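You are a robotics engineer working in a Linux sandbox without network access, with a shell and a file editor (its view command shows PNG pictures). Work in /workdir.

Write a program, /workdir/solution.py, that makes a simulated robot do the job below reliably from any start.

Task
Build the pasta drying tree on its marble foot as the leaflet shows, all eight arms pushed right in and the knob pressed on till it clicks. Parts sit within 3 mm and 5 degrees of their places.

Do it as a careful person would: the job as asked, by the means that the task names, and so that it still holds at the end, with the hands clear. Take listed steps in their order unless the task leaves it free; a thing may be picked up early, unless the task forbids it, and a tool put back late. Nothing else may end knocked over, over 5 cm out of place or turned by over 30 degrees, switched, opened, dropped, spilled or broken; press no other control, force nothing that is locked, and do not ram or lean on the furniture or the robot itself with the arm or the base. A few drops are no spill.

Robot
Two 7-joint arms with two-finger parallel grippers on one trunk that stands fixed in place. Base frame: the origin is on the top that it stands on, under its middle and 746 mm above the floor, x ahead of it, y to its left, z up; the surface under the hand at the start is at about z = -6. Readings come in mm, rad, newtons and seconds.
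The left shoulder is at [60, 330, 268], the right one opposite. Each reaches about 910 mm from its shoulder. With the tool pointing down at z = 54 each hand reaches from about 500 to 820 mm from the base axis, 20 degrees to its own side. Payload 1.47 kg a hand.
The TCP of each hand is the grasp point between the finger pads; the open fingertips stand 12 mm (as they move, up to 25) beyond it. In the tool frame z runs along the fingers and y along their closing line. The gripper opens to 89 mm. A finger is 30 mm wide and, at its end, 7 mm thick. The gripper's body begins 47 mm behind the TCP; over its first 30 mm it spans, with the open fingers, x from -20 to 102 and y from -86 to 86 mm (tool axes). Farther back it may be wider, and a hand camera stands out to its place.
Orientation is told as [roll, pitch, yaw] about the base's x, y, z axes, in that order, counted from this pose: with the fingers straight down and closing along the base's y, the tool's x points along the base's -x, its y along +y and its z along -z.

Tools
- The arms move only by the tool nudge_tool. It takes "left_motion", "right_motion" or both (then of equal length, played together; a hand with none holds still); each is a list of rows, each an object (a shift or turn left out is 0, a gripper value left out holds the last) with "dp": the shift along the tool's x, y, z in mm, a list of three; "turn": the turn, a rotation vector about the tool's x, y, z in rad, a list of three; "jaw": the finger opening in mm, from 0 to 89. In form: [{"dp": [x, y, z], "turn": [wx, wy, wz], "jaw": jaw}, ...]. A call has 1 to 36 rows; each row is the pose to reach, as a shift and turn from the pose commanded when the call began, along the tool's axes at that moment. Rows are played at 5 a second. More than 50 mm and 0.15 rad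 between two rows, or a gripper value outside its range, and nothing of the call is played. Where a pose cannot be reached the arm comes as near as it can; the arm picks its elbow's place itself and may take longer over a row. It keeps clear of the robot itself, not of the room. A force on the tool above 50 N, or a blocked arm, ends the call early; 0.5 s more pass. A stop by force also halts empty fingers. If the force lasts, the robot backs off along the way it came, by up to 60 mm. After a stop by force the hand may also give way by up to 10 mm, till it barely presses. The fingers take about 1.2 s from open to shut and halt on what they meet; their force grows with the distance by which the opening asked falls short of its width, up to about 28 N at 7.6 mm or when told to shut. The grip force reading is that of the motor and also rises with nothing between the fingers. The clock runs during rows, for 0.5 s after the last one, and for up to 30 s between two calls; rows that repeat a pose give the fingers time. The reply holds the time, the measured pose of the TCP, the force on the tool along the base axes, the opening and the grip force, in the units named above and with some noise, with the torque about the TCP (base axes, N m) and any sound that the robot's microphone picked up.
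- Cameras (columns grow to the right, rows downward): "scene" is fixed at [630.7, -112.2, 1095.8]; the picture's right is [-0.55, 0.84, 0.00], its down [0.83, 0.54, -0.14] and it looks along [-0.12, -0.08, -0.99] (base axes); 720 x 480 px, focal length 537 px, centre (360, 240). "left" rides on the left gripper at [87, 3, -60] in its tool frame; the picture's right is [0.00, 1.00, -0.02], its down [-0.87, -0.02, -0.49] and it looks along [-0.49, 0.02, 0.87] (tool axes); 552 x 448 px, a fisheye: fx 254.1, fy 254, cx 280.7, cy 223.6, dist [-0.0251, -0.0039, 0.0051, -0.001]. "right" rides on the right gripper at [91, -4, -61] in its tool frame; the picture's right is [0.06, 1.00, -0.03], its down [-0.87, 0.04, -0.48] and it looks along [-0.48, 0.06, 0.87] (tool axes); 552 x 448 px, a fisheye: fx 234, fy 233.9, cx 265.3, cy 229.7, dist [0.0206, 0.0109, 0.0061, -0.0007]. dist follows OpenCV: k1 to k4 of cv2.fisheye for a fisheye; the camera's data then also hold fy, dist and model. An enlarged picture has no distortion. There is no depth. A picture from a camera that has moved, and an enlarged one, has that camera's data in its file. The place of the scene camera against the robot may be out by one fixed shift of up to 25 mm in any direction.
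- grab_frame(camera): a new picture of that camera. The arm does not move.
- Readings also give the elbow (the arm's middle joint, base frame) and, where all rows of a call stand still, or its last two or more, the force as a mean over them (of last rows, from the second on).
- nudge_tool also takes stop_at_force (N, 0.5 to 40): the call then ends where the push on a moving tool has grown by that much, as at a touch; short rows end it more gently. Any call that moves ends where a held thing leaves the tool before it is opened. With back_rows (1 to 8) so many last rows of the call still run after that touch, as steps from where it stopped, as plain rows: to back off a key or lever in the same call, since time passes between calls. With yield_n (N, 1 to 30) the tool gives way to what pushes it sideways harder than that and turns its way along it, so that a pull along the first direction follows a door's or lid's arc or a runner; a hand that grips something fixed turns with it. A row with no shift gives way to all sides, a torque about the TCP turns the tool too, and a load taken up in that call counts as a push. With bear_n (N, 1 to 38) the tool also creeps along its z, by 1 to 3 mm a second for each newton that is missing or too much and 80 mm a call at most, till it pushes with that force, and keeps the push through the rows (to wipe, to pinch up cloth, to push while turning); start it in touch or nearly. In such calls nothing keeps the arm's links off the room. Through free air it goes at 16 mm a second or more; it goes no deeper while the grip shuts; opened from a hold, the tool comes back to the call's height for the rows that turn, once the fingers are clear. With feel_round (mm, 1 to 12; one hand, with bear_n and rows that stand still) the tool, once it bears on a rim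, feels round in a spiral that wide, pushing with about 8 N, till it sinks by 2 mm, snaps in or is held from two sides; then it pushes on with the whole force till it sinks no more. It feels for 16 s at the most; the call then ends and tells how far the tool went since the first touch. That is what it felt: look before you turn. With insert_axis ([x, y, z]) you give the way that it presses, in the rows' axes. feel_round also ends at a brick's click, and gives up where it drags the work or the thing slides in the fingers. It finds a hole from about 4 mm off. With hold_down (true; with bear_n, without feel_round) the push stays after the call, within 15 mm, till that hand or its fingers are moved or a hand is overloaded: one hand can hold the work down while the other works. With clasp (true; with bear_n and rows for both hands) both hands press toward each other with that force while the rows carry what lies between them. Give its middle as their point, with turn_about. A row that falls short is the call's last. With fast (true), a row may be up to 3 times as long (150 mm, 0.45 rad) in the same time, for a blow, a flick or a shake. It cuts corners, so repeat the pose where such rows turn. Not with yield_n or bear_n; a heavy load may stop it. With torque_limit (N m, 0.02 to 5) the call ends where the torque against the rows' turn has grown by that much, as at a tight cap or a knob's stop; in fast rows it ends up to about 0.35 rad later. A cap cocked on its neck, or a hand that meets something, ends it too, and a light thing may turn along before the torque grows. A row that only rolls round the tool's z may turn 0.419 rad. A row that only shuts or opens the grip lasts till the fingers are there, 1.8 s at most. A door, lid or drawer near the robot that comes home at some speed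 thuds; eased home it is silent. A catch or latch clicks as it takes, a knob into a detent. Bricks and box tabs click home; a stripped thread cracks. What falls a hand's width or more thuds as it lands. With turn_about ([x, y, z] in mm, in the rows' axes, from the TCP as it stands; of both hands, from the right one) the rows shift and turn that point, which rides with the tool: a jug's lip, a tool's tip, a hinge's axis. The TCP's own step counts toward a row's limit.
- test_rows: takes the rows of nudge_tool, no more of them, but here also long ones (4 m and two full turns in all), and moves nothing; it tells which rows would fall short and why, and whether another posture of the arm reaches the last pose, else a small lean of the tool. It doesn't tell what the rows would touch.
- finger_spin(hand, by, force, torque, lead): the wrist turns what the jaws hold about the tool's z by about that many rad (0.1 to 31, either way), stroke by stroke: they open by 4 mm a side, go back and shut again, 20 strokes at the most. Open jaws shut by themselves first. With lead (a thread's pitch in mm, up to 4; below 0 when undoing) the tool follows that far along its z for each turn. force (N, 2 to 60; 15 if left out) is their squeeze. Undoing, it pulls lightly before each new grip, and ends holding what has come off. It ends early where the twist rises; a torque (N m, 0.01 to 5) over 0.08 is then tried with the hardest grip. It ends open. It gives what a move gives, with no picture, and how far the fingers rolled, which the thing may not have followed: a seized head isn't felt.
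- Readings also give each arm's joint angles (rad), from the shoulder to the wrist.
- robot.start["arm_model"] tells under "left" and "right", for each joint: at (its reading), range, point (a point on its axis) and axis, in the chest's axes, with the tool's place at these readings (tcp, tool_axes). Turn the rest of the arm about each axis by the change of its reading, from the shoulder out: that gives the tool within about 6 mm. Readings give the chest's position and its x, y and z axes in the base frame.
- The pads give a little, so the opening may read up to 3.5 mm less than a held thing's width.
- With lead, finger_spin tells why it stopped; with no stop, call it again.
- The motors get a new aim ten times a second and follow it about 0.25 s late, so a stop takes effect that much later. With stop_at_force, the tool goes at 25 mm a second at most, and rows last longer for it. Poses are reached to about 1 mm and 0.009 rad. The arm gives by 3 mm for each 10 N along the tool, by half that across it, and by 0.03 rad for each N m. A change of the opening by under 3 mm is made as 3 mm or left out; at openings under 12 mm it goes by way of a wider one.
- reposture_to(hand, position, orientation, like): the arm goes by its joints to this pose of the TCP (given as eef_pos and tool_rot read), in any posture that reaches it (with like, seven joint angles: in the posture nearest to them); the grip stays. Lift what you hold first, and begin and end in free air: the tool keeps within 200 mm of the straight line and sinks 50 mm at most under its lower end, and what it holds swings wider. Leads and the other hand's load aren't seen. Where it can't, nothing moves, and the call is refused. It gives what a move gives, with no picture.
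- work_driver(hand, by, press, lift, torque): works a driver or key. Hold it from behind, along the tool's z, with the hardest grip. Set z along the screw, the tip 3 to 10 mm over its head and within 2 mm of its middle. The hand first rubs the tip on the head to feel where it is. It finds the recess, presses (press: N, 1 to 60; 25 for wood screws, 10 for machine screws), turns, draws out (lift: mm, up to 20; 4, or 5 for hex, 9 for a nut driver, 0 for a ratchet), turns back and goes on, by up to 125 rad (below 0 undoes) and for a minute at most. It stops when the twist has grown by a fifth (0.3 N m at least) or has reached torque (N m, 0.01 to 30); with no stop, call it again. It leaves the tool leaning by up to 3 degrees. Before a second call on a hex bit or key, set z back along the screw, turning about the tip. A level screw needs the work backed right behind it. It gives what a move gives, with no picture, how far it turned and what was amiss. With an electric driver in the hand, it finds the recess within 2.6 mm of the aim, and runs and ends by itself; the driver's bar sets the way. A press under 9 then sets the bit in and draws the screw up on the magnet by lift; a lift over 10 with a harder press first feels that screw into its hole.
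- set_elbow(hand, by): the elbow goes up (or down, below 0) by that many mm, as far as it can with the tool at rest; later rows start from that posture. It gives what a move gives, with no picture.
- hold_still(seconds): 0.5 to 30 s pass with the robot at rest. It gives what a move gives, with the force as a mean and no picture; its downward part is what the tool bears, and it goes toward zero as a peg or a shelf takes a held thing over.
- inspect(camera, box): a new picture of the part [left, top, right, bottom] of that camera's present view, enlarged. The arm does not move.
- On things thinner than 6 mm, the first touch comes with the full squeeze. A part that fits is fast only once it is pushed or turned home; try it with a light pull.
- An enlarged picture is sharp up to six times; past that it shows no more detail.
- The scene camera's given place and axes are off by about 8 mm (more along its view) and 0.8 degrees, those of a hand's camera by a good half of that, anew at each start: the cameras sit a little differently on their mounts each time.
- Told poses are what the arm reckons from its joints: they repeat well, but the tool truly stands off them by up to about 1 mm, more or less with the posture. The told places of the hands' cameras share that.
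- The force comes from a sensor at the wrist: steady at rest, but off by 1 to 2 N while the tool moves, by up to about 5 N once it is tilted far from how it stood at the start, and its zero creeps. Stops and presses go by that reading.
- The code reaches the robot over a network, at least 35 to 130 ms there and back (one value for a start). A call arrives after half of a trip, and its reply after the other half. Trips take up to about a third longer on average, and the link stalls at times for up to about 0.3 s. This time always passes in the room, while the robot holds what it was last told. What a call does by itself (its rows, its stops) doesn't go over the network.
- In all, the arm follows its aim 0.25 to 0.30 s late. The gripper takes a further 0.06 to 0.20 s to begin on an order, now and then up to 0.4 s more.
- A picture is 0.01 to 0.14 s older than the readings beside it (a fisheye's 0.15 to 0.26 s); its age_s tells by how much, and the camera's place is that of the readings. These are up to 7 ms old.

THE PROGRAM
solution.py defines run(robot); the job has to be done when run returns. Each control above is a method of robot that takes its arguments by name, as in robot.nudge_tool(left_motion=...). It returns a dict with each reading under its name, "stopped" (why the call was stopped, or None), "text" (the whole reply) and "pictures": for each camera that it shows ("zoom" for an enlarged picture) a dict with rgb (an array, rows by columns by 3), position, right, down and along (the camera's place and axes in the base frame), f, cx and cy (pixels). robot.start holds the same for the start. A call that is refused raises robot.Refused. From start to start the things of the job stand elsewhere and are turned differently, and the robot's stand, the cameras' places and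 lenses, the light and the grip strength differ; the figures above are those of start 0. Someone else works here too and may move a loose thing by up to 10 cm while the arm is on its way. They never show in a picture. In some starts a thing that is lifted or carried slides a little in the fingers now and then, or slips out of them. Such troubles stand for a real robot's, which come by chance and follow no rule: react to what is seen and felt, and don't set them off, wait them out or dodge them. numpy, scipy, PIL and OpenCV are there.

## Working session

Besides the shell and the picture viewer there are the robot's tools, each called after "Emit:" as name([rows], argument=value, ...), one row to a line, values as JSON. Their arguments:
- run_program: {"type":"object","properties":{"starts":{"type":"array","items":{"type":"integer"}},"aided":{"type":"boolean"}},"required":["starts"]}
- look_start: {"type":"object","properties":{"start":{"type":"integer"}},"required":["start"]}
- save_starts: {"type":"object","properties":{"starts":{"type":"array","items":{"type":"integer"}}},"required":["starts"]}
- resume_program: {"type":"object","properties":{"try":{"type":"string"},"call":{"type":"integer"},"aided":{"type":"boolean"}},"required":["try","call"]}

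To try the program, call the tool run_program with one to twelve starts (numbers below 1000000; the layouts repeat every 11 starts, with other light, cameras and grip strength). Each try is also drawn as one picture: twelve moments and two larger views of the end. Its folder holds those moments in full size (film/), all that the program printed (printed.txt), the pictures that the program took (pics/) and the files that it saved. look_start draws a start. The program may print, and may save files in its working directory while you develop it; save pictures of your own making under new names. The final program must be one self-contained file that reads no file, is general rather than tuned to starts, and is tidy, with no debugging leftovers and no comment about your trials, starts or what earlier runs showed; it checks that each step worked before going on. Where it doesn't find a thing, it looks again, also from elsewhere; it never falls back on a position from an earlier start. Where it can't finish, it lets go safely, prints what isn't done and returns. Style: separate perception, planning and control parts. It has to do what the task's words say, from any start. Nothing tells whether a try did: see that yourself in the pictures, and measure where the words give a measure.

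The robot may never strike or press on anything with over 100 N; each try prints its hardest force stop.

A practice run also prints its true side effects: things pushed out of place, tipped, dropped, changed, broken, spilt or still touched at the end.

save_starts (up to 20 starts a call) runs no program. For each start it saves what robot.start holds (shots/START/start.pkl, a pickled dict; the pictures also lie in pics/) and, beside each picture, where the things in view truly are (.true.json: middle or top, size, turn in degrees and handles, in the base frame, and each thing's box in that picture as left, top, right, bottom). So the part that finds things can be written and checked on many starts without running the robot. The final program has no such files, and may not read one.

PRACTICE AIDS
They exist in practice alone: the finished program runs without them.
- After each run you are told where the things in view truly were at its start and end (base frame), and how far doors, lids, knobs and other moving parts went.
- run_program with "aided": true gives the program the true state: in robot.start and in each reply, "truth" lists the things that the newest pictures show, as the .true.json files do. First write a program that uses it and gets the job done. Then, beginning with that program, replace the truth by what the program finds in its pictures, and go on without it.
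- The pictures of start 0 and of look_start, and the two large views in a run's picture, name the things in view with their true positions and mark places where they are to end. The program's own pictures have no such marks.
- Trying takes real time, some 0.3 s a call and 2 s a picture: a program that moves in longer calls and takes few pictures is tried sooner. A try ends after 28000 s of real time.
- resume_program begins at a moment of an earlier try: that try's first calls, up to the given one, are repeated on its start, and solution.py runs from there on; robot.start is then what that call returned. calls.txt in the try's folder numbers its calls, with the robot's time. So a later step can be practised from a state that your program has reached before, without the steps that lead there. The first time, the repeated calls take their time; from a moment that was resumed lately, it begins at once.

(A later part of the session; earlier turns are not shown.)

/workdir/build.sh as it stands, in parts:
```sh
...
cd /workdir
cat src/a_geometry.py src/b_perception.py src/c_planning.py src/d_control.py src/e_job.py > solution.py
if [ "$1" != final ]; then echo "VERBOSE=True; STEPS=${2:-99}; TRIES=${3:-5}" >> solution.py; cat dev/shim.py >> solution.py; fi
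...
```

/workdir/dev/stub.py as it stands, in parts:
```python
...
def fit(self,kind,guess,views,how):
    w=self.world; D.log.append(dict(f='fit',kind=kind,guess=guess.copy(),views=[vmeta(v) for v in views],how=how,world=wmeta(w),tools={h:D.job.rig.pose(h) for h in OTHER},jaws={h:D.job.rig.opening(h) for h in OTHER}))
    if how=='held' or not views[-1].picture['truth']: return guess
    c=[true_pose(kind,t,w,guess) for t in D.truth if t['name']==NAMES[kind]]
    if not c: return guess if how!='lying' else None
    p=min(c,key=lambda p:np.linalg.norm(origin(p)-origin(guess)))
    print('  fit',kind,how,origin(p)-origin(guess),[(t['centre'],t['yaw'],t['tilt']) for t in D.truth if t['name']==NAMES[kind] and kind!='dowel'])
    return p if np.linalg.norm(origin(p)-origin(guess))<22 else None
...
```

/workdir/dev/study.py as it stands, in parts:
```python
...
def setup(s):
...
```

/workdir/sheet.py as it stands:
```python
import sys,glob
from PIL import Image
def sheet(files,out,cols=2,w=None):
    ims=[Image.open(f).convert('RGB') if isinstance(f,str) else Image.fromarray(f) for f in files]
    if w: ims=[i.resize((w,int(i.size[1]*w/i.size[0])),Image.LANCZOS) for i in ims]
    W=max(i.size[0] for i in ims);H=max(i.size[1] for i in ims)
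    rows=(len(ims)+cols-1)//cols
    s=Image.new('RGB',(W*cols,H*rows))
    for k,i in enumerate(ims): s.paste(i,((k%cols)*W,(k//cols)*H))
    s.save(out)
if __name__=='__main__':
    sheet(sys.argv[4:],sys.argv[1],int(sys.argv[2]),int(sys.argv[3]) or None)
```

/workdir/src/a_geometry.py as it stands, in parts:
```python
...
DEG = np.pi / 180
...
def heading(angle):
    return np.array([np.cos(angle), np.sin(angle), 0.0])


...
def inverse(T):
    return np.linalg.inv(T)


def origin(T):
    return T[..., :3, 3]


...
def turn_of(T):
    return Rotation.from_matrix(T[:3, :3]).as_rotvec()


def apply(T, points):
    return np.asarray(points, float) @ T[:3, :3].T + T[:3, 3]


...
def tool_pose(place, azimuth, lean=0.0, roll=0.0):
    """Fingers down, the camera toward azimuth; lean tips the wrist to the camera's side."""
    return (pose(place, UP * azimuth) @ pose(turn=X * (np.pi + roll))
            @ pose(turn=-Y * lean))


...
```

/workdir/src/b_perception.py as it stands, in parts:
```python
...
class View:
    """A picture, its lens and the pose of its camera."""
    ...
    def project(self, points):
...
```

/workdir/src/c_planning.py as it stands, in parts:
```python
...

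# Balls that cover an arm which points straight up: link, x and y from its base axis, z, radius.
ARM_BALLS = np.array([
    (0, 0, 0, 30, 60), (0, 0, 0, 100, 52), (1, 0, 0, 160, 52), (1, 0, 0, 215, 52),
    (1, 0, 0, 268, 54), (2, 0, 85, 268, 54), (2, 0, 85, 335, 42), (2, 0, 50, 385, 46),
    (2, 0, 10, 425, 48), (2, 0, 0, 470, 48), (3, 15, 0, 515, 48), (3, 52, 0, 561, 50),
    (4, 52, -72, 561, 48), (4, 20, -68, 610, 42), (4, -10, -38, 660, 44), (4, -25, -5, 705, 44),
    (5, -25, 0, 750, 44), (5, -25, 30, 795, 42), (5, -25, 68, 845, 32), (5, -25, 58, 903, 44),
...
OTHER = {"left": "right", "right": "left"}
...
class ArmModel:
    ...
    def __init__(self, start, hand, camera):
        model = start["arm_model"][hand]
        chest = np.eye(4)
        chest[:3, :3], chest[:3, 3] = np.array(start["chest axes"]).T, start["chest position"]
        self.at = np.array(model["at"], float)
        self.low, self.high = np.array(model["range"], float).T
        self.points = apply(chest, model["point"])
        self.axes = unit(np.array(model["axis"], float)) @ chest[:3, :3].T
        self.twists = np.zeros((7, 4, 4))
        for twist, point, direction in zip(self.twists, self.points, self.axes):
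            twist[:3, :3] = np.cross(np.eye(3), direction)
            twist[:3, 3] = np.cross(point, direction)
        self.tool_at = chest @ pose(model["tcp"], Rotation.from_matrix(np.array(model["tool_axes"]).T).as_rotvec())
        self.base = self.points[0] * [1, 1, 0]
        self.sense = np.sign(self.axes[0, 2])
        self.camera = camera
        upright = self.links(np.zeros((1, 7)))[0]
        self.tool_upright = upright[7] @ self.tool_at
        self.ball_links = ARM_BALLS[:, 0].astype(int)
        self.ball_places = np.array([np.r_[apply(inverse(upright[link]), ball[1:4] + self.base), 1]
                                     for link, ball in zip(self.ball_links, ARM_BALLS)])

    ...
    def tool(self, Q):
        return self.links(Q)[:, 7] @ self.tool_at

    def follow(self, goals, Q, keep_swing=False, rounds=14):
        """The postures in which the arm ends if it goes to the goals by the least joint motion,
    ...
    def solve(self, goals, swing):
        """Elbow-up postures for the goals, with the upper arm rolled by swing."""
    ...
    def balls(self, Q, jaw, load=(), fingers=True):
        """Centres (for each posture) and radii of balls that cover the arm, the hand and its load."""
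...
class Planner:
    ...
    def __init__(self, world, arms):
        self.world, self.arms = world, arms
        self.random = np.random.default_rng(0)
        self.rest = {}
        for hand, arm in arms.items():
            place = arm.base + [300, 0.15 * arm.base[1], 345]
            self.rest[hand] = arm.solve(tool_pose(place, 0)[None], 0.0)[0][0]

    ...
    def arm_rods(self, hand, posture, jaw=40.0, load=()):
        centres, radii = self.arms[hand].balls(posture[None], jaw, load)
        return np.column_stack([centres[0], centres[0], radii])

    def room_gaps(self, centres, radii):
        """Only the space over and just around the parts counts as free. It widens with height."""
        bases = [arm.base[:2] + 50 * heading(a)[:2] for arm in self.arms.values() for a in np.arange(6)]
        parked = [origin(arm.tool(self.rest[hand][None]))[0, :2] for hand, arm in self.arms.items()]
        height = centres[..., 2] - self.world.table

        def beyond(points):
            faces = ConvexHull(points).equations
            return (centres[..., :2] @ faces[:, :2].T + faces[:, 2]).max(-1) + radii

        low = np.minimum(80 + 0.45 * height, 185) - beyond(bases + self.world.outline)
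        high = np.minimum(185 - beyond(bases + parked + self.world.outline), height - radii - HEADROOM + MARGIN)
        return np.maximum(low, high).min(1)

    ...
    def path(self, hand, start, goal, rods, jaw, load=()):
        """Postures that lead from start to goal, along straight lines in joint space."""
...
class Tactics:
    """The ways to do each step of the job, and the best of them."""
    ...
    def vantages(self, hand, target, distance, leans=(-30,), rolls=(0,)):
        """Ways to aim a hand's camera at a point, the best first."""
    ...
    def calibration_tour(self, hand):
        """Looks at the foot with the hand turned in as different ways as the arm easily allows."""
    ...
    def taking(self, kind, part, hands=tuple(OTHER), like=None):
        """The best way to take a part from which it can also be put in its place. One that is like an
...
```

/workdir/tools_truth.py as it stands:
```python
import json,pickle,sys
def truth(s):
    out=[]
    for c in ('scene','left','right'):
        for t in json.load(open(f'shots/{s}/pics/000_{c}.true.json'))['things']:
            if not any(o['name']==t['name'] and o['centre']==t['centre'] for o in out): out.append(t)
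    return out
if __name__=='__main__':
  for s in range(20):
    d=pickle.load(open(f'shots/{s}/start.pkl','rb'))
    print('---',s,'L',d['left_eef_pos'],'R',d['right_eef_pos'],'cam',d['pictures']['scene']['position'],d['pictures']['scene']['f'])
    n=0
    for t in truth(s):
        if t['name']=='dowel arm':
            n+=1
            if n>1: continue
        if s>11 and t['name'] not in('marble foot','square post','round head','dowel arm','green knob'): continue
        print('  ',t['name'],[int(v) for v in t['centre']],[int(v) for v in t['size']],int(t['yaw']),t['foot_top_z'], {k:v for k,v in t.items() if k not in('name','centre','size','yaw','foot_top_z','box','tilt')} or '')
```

View /workdir/pics/s.png

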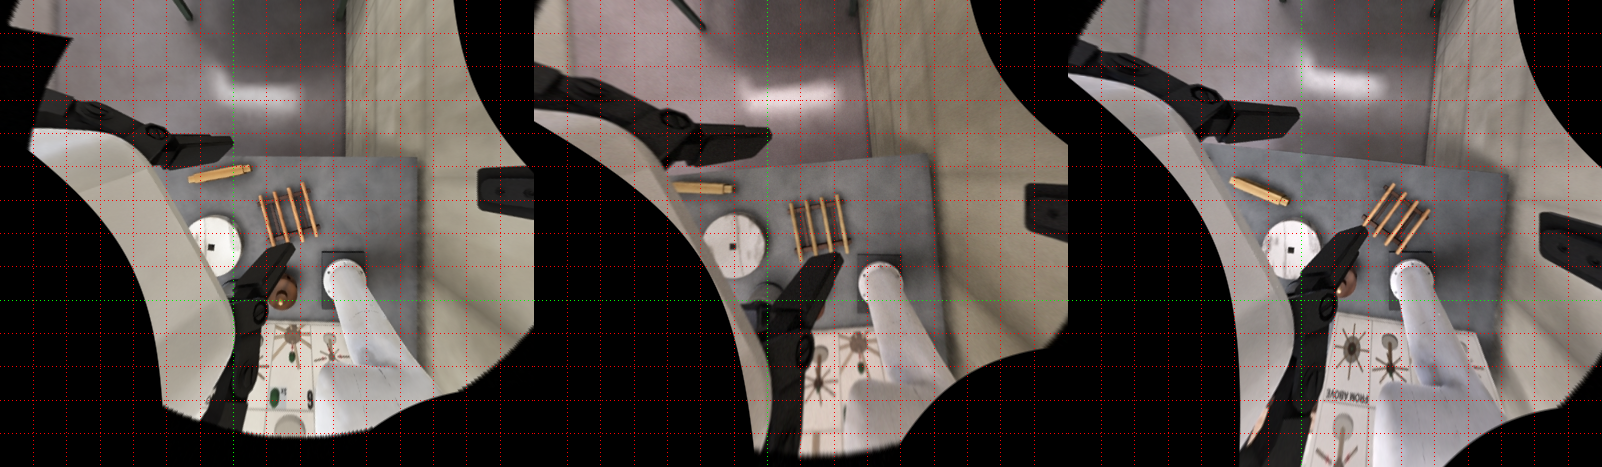

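```bash
cd /workdir && cat > /tmp/t.py <<'E'
import sys; sys.path.insert(0,'.')
exec(open('dev/study.py').read().split("if __name__")[0])
st,w,pl=setup(4); a=pl.arms['right']; w.outline=[]; ta=Tactics(w,pl)
print([ (st[h+'_eef_pos'],st[h+'_elbow']) for h in OTHER])
for ch in ta.vantages('right',np.r_[90,130,-6],440,(-30,-15))[:3]:
  print(ch.mark,ch.postures[0],origin(ch.poses[0]))
  Q=np.linspace(pl.rest['right'],ch.postures[0],7); c,r=a.balls(Q,89)
  print('   ',[(origin(a.tool(Q[i:i+1]))[0].round().tolist(),(c[i,:,1]-r).min().round(),int((c[i,:,1]-r).argmin())) for i in (2,4,6)])
for p,q in (([140.8,189.7,329.8],[1.182, -0.068, 0.126, 1.885, 0.031, 1.091, -0.099]),([140.1,185.9,326.7],[1.162, -0.099, 0.098, 1.92, 0.049, 1.091, -0.154])):
  T=a.tool(np.array([[1.4, 0.0, 0.0, 1.84, 0.02, 1.04, -0.08]])); T[0,:3,3]=p
  Q,ok=a.follow(T,[q]); c,r=a.balls(Q,89); R=pl.arm_rods('left',pl.rest['left'])
  g=np.linalg.norm(c[0,:,None]-R[:,:3],axis=-1)-r[:,None]-R[:,6]; print(g.min(),np.unravel_index(g.argmin(),g.shape))
E
python3 /tmp/t.py; python3 sheet.py pics/s.png 2 640 runs/026_start26/film/00*.png runs/026_start26/film/11_43s.png
```

```text
[([142.9, 721.9, 288.5], [55.0, 305.1, 564.9]), ([389.5, -40.8, 313.0], [65.0, -318.9, 564.9])]
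139.93330808984254 [ 1.51 -0.06  0.    1.91  0.02  1.03 -0.07] [ 87.68 190.69 325.47]
    [([408.0, -184.0, 346.0], np.float64(-471.0), 12), ([319.0, 39.0, 339.0], np.float64(-435.0), 12), ([88.0, 191.0, 325.0], np.float64(-391.0), 9)]
139.88592493565548 [ 1.49 -0.53  0.    2.45  0.06  0.71 -0.11] [ 87.68 102.84 329.88]
    [([386.0, -192.0, 333.0], np.float64(-488.0), 12), ([289.0, -5.0, 329.0], np.float64(-509.0), 12), ([88.0, 103.0, 330.0], np.float64(-490.0), 10)]
139.4951768251799 [ 1.5  -0.06  0.    1.9  -0.13  1.07  0.5 ] [118.34 183.72 325.47]
    [([410.0, -196.0, 346.0], np.float64(-471.0), 12), ([335.0, 22.0, 340.0], np.float64(-435.0), 12), ([118.0, 184.0, 325.0], np.float64(-390.0), 9)]
75.38205247109371 (np.int64(40), np.int64(4))
77.68106058948584 (np.int64(40), np.int64(4))
```

View /workdir/pics/s.png

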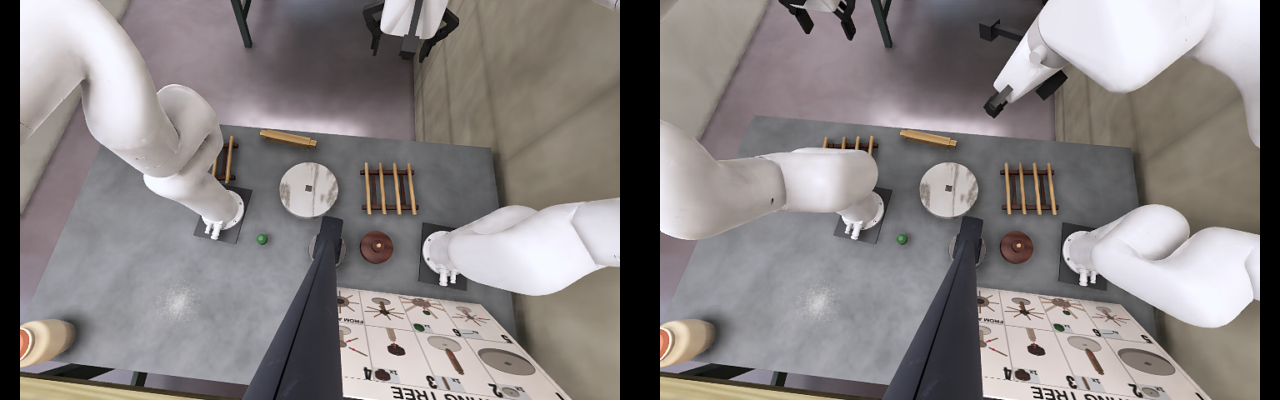

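```bash
cd /workdir && cat > /tmp/t.py <<'E'
import sys; sys.path.insert(0,'.')
exec(open('dev/study.py').read().split("if __name__")[0]); exec(open('src/b_perception.py').read())
from PIL import Image
rows=[]
for sg in (1,-1):
  ARM_BALLS[:,2]*=sg; ims=[]
  for s in (4,15):
    st,w,pl=setup(s); p=st['pictures']['scene']; C=np.eye(4); C[:3]=np.column_stack([p['right'],p['down'],p['along'],p['position']]); v=View(p,C); im=p['rgb'].copy()
    c,r=pl.arms['left'].balls(np.array([st['left_joint angles']]),89)
    for cc,rr in zip(c[0][:14],r):
        z=(cc-C[:3,3])@C[:3,2]
        if z>50: cv2.circle(im,tuple(int(x) for x in v.project(cc)),int(rr/z*p['f']),(255,0,0),1)
    ims.append(im[:330,:420])
  rows.append(np.hstack(ims))
Image.fromarray(np.hstack(rows)).save('pics/s.png')
E
python3 /tmp/t.py
```

```text
(no output)
```

View /workdir/pics/s.png

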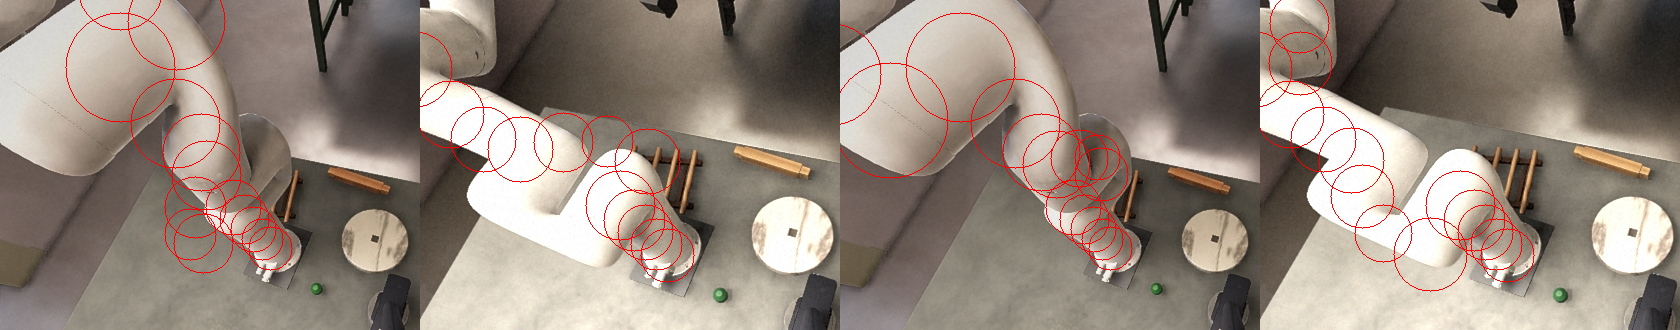

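```bash
cd /workdir && python3 - <<'E'
p='src/c_planning.py'; s=open(p).read()
s=s.replace('''# Balls that cover an arm which points straight up: link, x and y from its base axis, z, radius.''','''# Balls that cover the right arm as it points straight up: link, x and y from its base axis, z, radius.
# The left arm is its mirror image.''')
s=s.replace('''(1, 0, 0, 215, 52),
    (1, 0, 0, 268, 54), (2, 0, 85, 268, 54), (2, 0, 85, 335, 42)''','''(1, 0, -14, 215, 54),
    (1, 0, -26, 268, 58), (2, 0, 70, 268, 58), (2, 0, 80, 335, 44)''')
s=s.replace('''        self.ball_places = np.array([np.r_[apply(inverse(upright[link]), ball[1:4] + self.base), 1]
                                     for link, ball in zip(self.ball_links, ARM_BALLS)])''','''        places = self.base + ARM_BALLS[:, 1:4] * [1, self.sense, 1]
        self.ball_places = np.array([np.r_[apply(inverse(upright[link]), place), 1]
                                     for link, place in zip(self.ball_links, places)])''')
s=s.replace("place = arm.base + [300, 0.15 * arm.base[1], 345]\n            self.rest[hand] = arm.solve(tool_pose(place, 0)[None], 0.0)[0][0]","self.rest[hand] = arm.solve(tool_pose(arm.base + [370, 0.08 * arm.base[1], 370], 0)[None], 0.0)[0][0]")
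s=s.replace('''        bases = [arm.base[:2] + 50 * heading(a)[:2] for arm in self.arms.values() for a in np.arange(6)]
        parked = [origin(arm.tool(self.rest[hand][None]))[0, :2] for hand, arm in self.arms.items()]
''','''        bases = [(x, 0.92 * arm.base[1]) for arm in self.arms.values() for x in (0, 110)]
        parked = [(430, 0.92 * arm.base[1]) for arm in self.arms.values()]
''')
open(p,'w').write(s)
E
cat dev/study3.py; cat dev/study4.py | head -30; (time python3 dev/study3.py) 2>&1 | tail -30
```

```text
exec(open('dev/study.py').read().split("if __name__")[0])
def lean(T): return int(round(np.degrees(np.arcsin(-T[2,0]))))
for s in map(int,sys.argv[1:]):
    t0=time.time(); st,w,pl=setup(s); tc=Tactics(w,pl)
    print('== layout',s,'tours',[len(tc.calibration_tour(h)) for h in OTHER])
    w.stand=tc.stand(); print('stand',origin(w.stand)-origin(w.foot),turn_of(inverse(w.foot)@w.stand)[2]/DEG,tc.taking('post',w.loose['post'][0]).mark); site=origin(w.stand); w.post_stands=True; w.foot=w.stand; w.loose['head']=[]; w.head=w.foot@pose(UP*140*w.scale)
    while len(w.filled)<8:
        try: a,h,d=tc.next_arm()
        except Setback as e: print(e); break
        if a: w.head=turned(w.head,origin(w.head),a)
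        c=tc.taking('dowel',d,[h]); fit,hold=max((tc.fitting(h,k,c.option) for k in tc.open_holes()),key=lambda p:p[0].mark)
        rods=pl.arm_rods(OTHER[h],pl.rest[OTHER[h]]); L=load_balls('dowel',c.option,w.scale)
        def n(*a):
            try: return len(pl.path(*a))
            except Setback: return 'X'
        lift=pl.arms[h].follow(shifted(c.poses[2],UP*55)[None],c.postures[2:3])[0][0]
        ps=[n(h,pl.rest[h],c.postures[0],rods,60),n(h,lift,fit.postures[0],rods,11,L),n(OTHER[h],pl.rest[OTHER[h]],hold.postures[0],pl.arm_rods(h,fit.postures[0],11,L),50)]
        print('t%d %s d%d %d L%d az%d %d'%(round(a/DEG),h[0],np.linalg.norm((origin(d)-site)[:2]),c.mark,lean(c.poses[2]),bearing(axis(w.seat(fit.option)))/DEG,fit.mark),''.join(map(str,ps)),end=' | ')
        w.filled.add(fit.option); w.loose['dowel']=[x for x in w.loose['dowel'] if x is not d]
    print('time',round(time.time()-t0,1))
exec(open('dev/study.py').read().split("if __name__")[0])
def lean(T): return int(round(np.degrees(np.arcsin(-T[2,0]))))
for s,kind,i in((7,'dowel',7),):
    st,w,pl=setup(s); tc=Tactics(w,pl); d=w.loose[kind][i]; print(s,kind,origin(d),axis(d))
    print([(t['centre'],t['yaw'],t['tilt']) for t in truth(7) if 'dowel' in t['name']])
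    w.post_stands=True; w.loose['head']=[]; w.head=w.foot@pose(UP*140*w.scale); w.head=pose(origin(w.head))
    for g,c,t in tc.grasps(kind,d,True):
        print('  ',int(bearing(axis(g,0))/DEG),lean(g),[why(pl,h,tc.approach(kind,g),OPENING[kind],kind) for h in OTHER])
    held=inverse(g)@t
    for h in OTHER: print(' '.join('%d:%d'%(a,m-100) for a in range(-180,180,15) for m in [tc.fitting(h,a/45,held)[0].mark] if m>0))

real	0m0.270s
user	0m0.436s
sys	0m0.033s
```

```bash
cd /workdir && python3 - <<'E'
s=open('dev/study3.py').read()
s=s.replace("""print('== layout',s,'tours',[len(tc.calibration_tour(h)) for h in OTHER])""","""print('L',s,[len(tc.calibration_tour(h)) for h in OTHER],end=' ')""")
s=s.replace("""print('stand',origin(w.stand)-origin(w.foot),turn_of(inverse(w.foot)@w.stand)[2]/DEG,tc.taking('post',w.loose['post'][0]).mark); site=origin(w.stand); w.post_stands=True; w.foot=w.stand;""","""print('drag %d post %.0f'%(np.linalg.norm(origin(w.stand)-origin(w.foot)),tc.taking('post',w.loose['post'][0]).mark),end=' '); site=origin(w.stand); w.post_stands=True; w.foot=w.stand; print('head %.0f'%tc.taking('head',w.loose['head'][0]).mark,end=' ');""")
s=s.replace("    while len(w.filled)<8:","    print('knob %.0f'%tc.taking('knob',w.loose['knob'][0]).mark,end=' | ')\n    while len(w.filled)<8:")
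a=s.index("        print('t%d %s"); b=s.index("        w.filled.add")
s=s[:a]+"        print('%s%s%.0f/%.0f%s'%('t' if a else '',h[0],c.mark-100,fit.mark-100,'X'*('X' in ps)),end=' ')\n"+s[b:]
open('dev/study3.py','w').write(s)
E
export OMP_NUM_THREADS=1 OPENBLAS_NUM_THREADS=1; (python3 dev/study3.py 0 1 2 3 4 > /tmp/a &  python3 dev/study3.py 5 6 7 8 9 10 > /tmp/b; wait) 2>&1 | tail; cat /tmp/a /tmp/b
```

```text
L 0 [5, 5] drag 48 post 138 head -inf knob 131 | no dowel can be brought to a hole
time 1.0
L 1 [5, 5] drag 0 post 138 head 140 knob 131 | r40/26 l38/26 tr40/15 tr36/26 r38/15 tr38/26 tr31/26 tr22/23 time 12.5
L 2 [5, 5] drag 0 post 138 head 140 knob 140 | r40/15 tr34/23 l21/37 tr35/23 tr36/23 tr38/23 tr38/23 tr16/20 time 11.8
L 3 [5, 5] drag 29 post 138 head 104 knob 114 | r40/21 l39/36 tr40/29 tl37/36 l39/12 tl29/36X tl32/14X tl29/12X time 58.6
L 4 [5, 5] drag 30 post 137 head 92 knob 107 | l38/38 tr40/37 l36/35 r37/8 tl32/24 tl31/38X tl32/35X tl32/38X time 47.1
L 5 [5, 5] drag 0 post 138 head 140 knob 137 | l40/21 tl40/18 tl40/18 tl40/18 no dowel can be brought to a hole
time 7.7
L 6 [5, 5] drag 0 post 138 head 140 knob 140 | l38/32 tl39/23 r38/11 tr39/25 r39/28 l39/33 tl39/27 tr33/35 time 5.3
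L 7 [5, 5] drag 0 post 138 head 140 knob 140 | r40/25 l40/25 tr34/22 l39/26 r25/21 l28/25 tr38/22 l-9/22 time 5.7
L 8 [5, 5] drag 42 post 137 head 122 knob 127 | r37/31 tr36/23 l35/19 tl35/19 tr30/31 tl35/19 r18/23X tl35/19 time 30.1
L 9 [5, 5] drag 0 post 138 head 140 knob 115 | l40/34 r39/21 tl35/35 tr31/25 r34/11 l31/34 tr34/25 tr37/14 time 17.6
L 10 [5, 5] drag 0 post 138 head 133 knob 126 | l39/27 tr38/27 tl39/26 tr40/27 l39/26 tr30/26 l30/31 tr28/27 time 6.1
```

```bash
cd /workdir; ls; wc -l src/* dev/*; cat build.sh; cat src/a_geometry.py
```

```text
__pycache__
build.sh
dev
pics
rep.sh
runs
sheet.py
shots
solution.py
src
start0
tools_truth.py
   148 src/a_geometry.py
    59 src/b_perception.py
   562 src/c_planning.py
   122 src/d_control.py
   521 src/e_job.py
    21 dev/e1.py
    27 dev/e2.py
    19 dev/e3.py
    11 dev/e4.py
    18 dev/e5.py
    19 dev/e6.py
     8 dev/e7.py
    14 dev/eh.py
    36 dev/kin0.py
    94 dev/lib0.py
    22 dev/logs.py
    22 dev/m1.py
     7 dev/m2.py
    14 dev/m3.py
     9 dev/m4.py
    23 dev/ov.py
    20 dev/ov2.py
    44 dev/shim.py
    20 dev/stub.py
    49 dev/study.py
    24 dev/study2.py
    21 dev/study3.py
    10 dev/study4.py
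  1964 total
#!/bin/bash
# build.sh final | dev [STEPS] | stub [STEPS]
cd /workdir
cat src/a_geometry.py src/b_perception.py src/c_planning.py src/d_control.py src/e_job.py > solution.py
if [ "$1" != final ]; then echo "VERBOSE=True; STEPS=${2:-99}; TRIES=${3:-5}" >> solution.py; cat dev/shim.py >> solution.py; fi
if [ "$1" = stub ]; then cat dev/stub.py >> solution.py; fi
if [ "$1" = dev ]; then cat dev/spy.py >> solution.py; fi
python3 -m py_compile solution.py && wc -l solution.py
"""Builds the pasta drying tree: post, head, four arms along the post's faces, four between, knob.

Lengths are in mm, angles in rad, forces in N. Poses are 4 x 4 matrices in the base frame.
"""
import itertools
from contextlib import contextmanager
from dataclasses import dataclass

import cv2
import numpy as np
from scipy.ndimage import map_coordinates
from scipy.optimize import least_squares
from scipy.sparse.csgraph import dijkstra
from scipy.spatial import ConvexHull
from scipy.spatial.transform import Rotation

# ======================================================================================
# The kit, at its nominal size. A part's z runs along its axis.
# ======================================================================================

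DEG = np.pi / 180
FOOT_RADIUS, FOOT_HEIGHT, FOOT_HOLE = 85.0, 26.0, 18.6      # origin: middle of the top face
POST_LENGTH, POST_WIDTH = 180.0, 26.0                       # origin: middle
TENON_LENGTH, TENON_WIDTH = 20.0, 18.0
DISC_RADIUS, DISC_TOP = 40.0, 53.0                          # head; origin: middle of its underside
NECK_RADIUS, NECK_TOP = 15.0, 66.0
PEG_RADIUS, PEG_TOP = 5.0, 77.0
HOLE_HEIGHT, HOLE_DEPTH, HOLE_RADIUS, HOLE_RISE = 39.0, 22.5, 5.65, 6 * DEG
DOWEL_LENGTH, DOWEL_RADIUS = 160.0, 5.5                     # origin: middle; z away from the head
KNOB_RADIUS, KNOB_HEIGHT = 14.0, 29.0                       # origin: middle of its underside
REST_HEIGHT = 17.0                                          # a dowel's axis over the table, on a rest

# ======================================================================================
# Geometry
# ======================================================================================

X, Y, UP = np.eye(3)


def unit(v):
    return v / np.linalg.norm(v, axis=-1, keepdims=True)


def heading(angle):
    return np.array([np.cos(angle), np.sin(angle), 0.0])


def bearing(v):
    return np.arctan2(v[..., 1], v[..., 0])


def wrap(angle, period=2 * np.pi):
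    return (angle + period / 2) % period - period / 2


def pose(place=(0, 0, 0), turn=(0, 0, 0)):
    """The pose with this origin, turned by this rotation vector."""
    out = np.eye(4)
    out[:3, :3] = cv2.Rodrigues(np.array(turn, float))[0]
    out[:3, 3] = place
    return out


def pose_along(place, axis):
    """The pose with this origin and z axis, and its y level."""
    return pose(place, UP * bearing(axis)) @ pose(turn=Y * np.arccos(unit(axis)[2]))


def inverse(T):
    return np.linalg.inv(T)


def origin(T):
    return T[..., :3, 3]


def axis(T, k=2):
    return T[..., :3, k]


def turn_of(T):
    return Rotation.from_matrix(T[:3, :3]).as_rotvec()


def apply(T, points):
    return np.asarray(points, float) @ T[:3, :3].T + T[:3, 3]


def shifted(T, by):
    return pose(by) @ T


def turned(T, about, angle):
    """T, turned round the upright line through a point."""
    return pose(about, UP * angle) @ pose(-about) @ T


def tool_pose(place, azimuth, lean=0.0, roll=0.0):
    """Fingers down, the camera toward azimuth; lean tips the wrist to the camera's side."""
    return (pose(place, UP * azimuth) @ pose(turn=X * (np.pi + roll))
            @ pose(turn=-Y * lean))


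def backed(T, distance):
    """A tool pose drawn back along its fingers."""
    return T @ pose([0, 0, -distance])


class World:
    """What is known of the table and the parts."""

    def __init__(self):
        self.table = -6.0
        self.scale = 1.0
        self.foot = None
        self.loose = {"post": [], "head": [], "dowel": [], "knob": []}
        self.outline = []           # points of the table on which things have been seen to lie
        self.seen_dowels = []       # where dowels have lain, and so the rests stand
        self.rails = np.empty((0, 3))   # points of a rest's rails beside the dowel last looked at
        self.stand = None           # the pose in which the foot is to carry the tree
        self.post_stands = False
        self.head = None            # once it is on the post; its x lies along a face of the post
        self.filled = set()

    @contextmanager
    def supposing(self, **changes):
        kept = {name: getattr(self, name) for name in changes}
        vars(self).update(changes)
        try:
            yield
        finally:
            vars(self).update(kept)

    def seat(self, hole, head=None):
        """The pose of a dowel that is home in this hole of the head."""
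        head = self.head if head is None else head
        mouth = pose(np.array([DISC_RADIUS, 0, HOLE_HEIGHT]) * self.scale, Y * (np.pi / 2 - HOLE_RISE))
        out = (DOWEL_LENGTH / 2 - HOLE_DEPTH) * self.scale
        return head @ pose(turn=UP * hole * np.pi / 4) @ mouth @ pose(UP * out)

    def on_axis(self, part, height):
        """The point on a part's axis at this nominal height."""
        return apply(part, UP * height * self.scale)


class Setback(Exception):
    """A step did not work; it may be tried again."""
```

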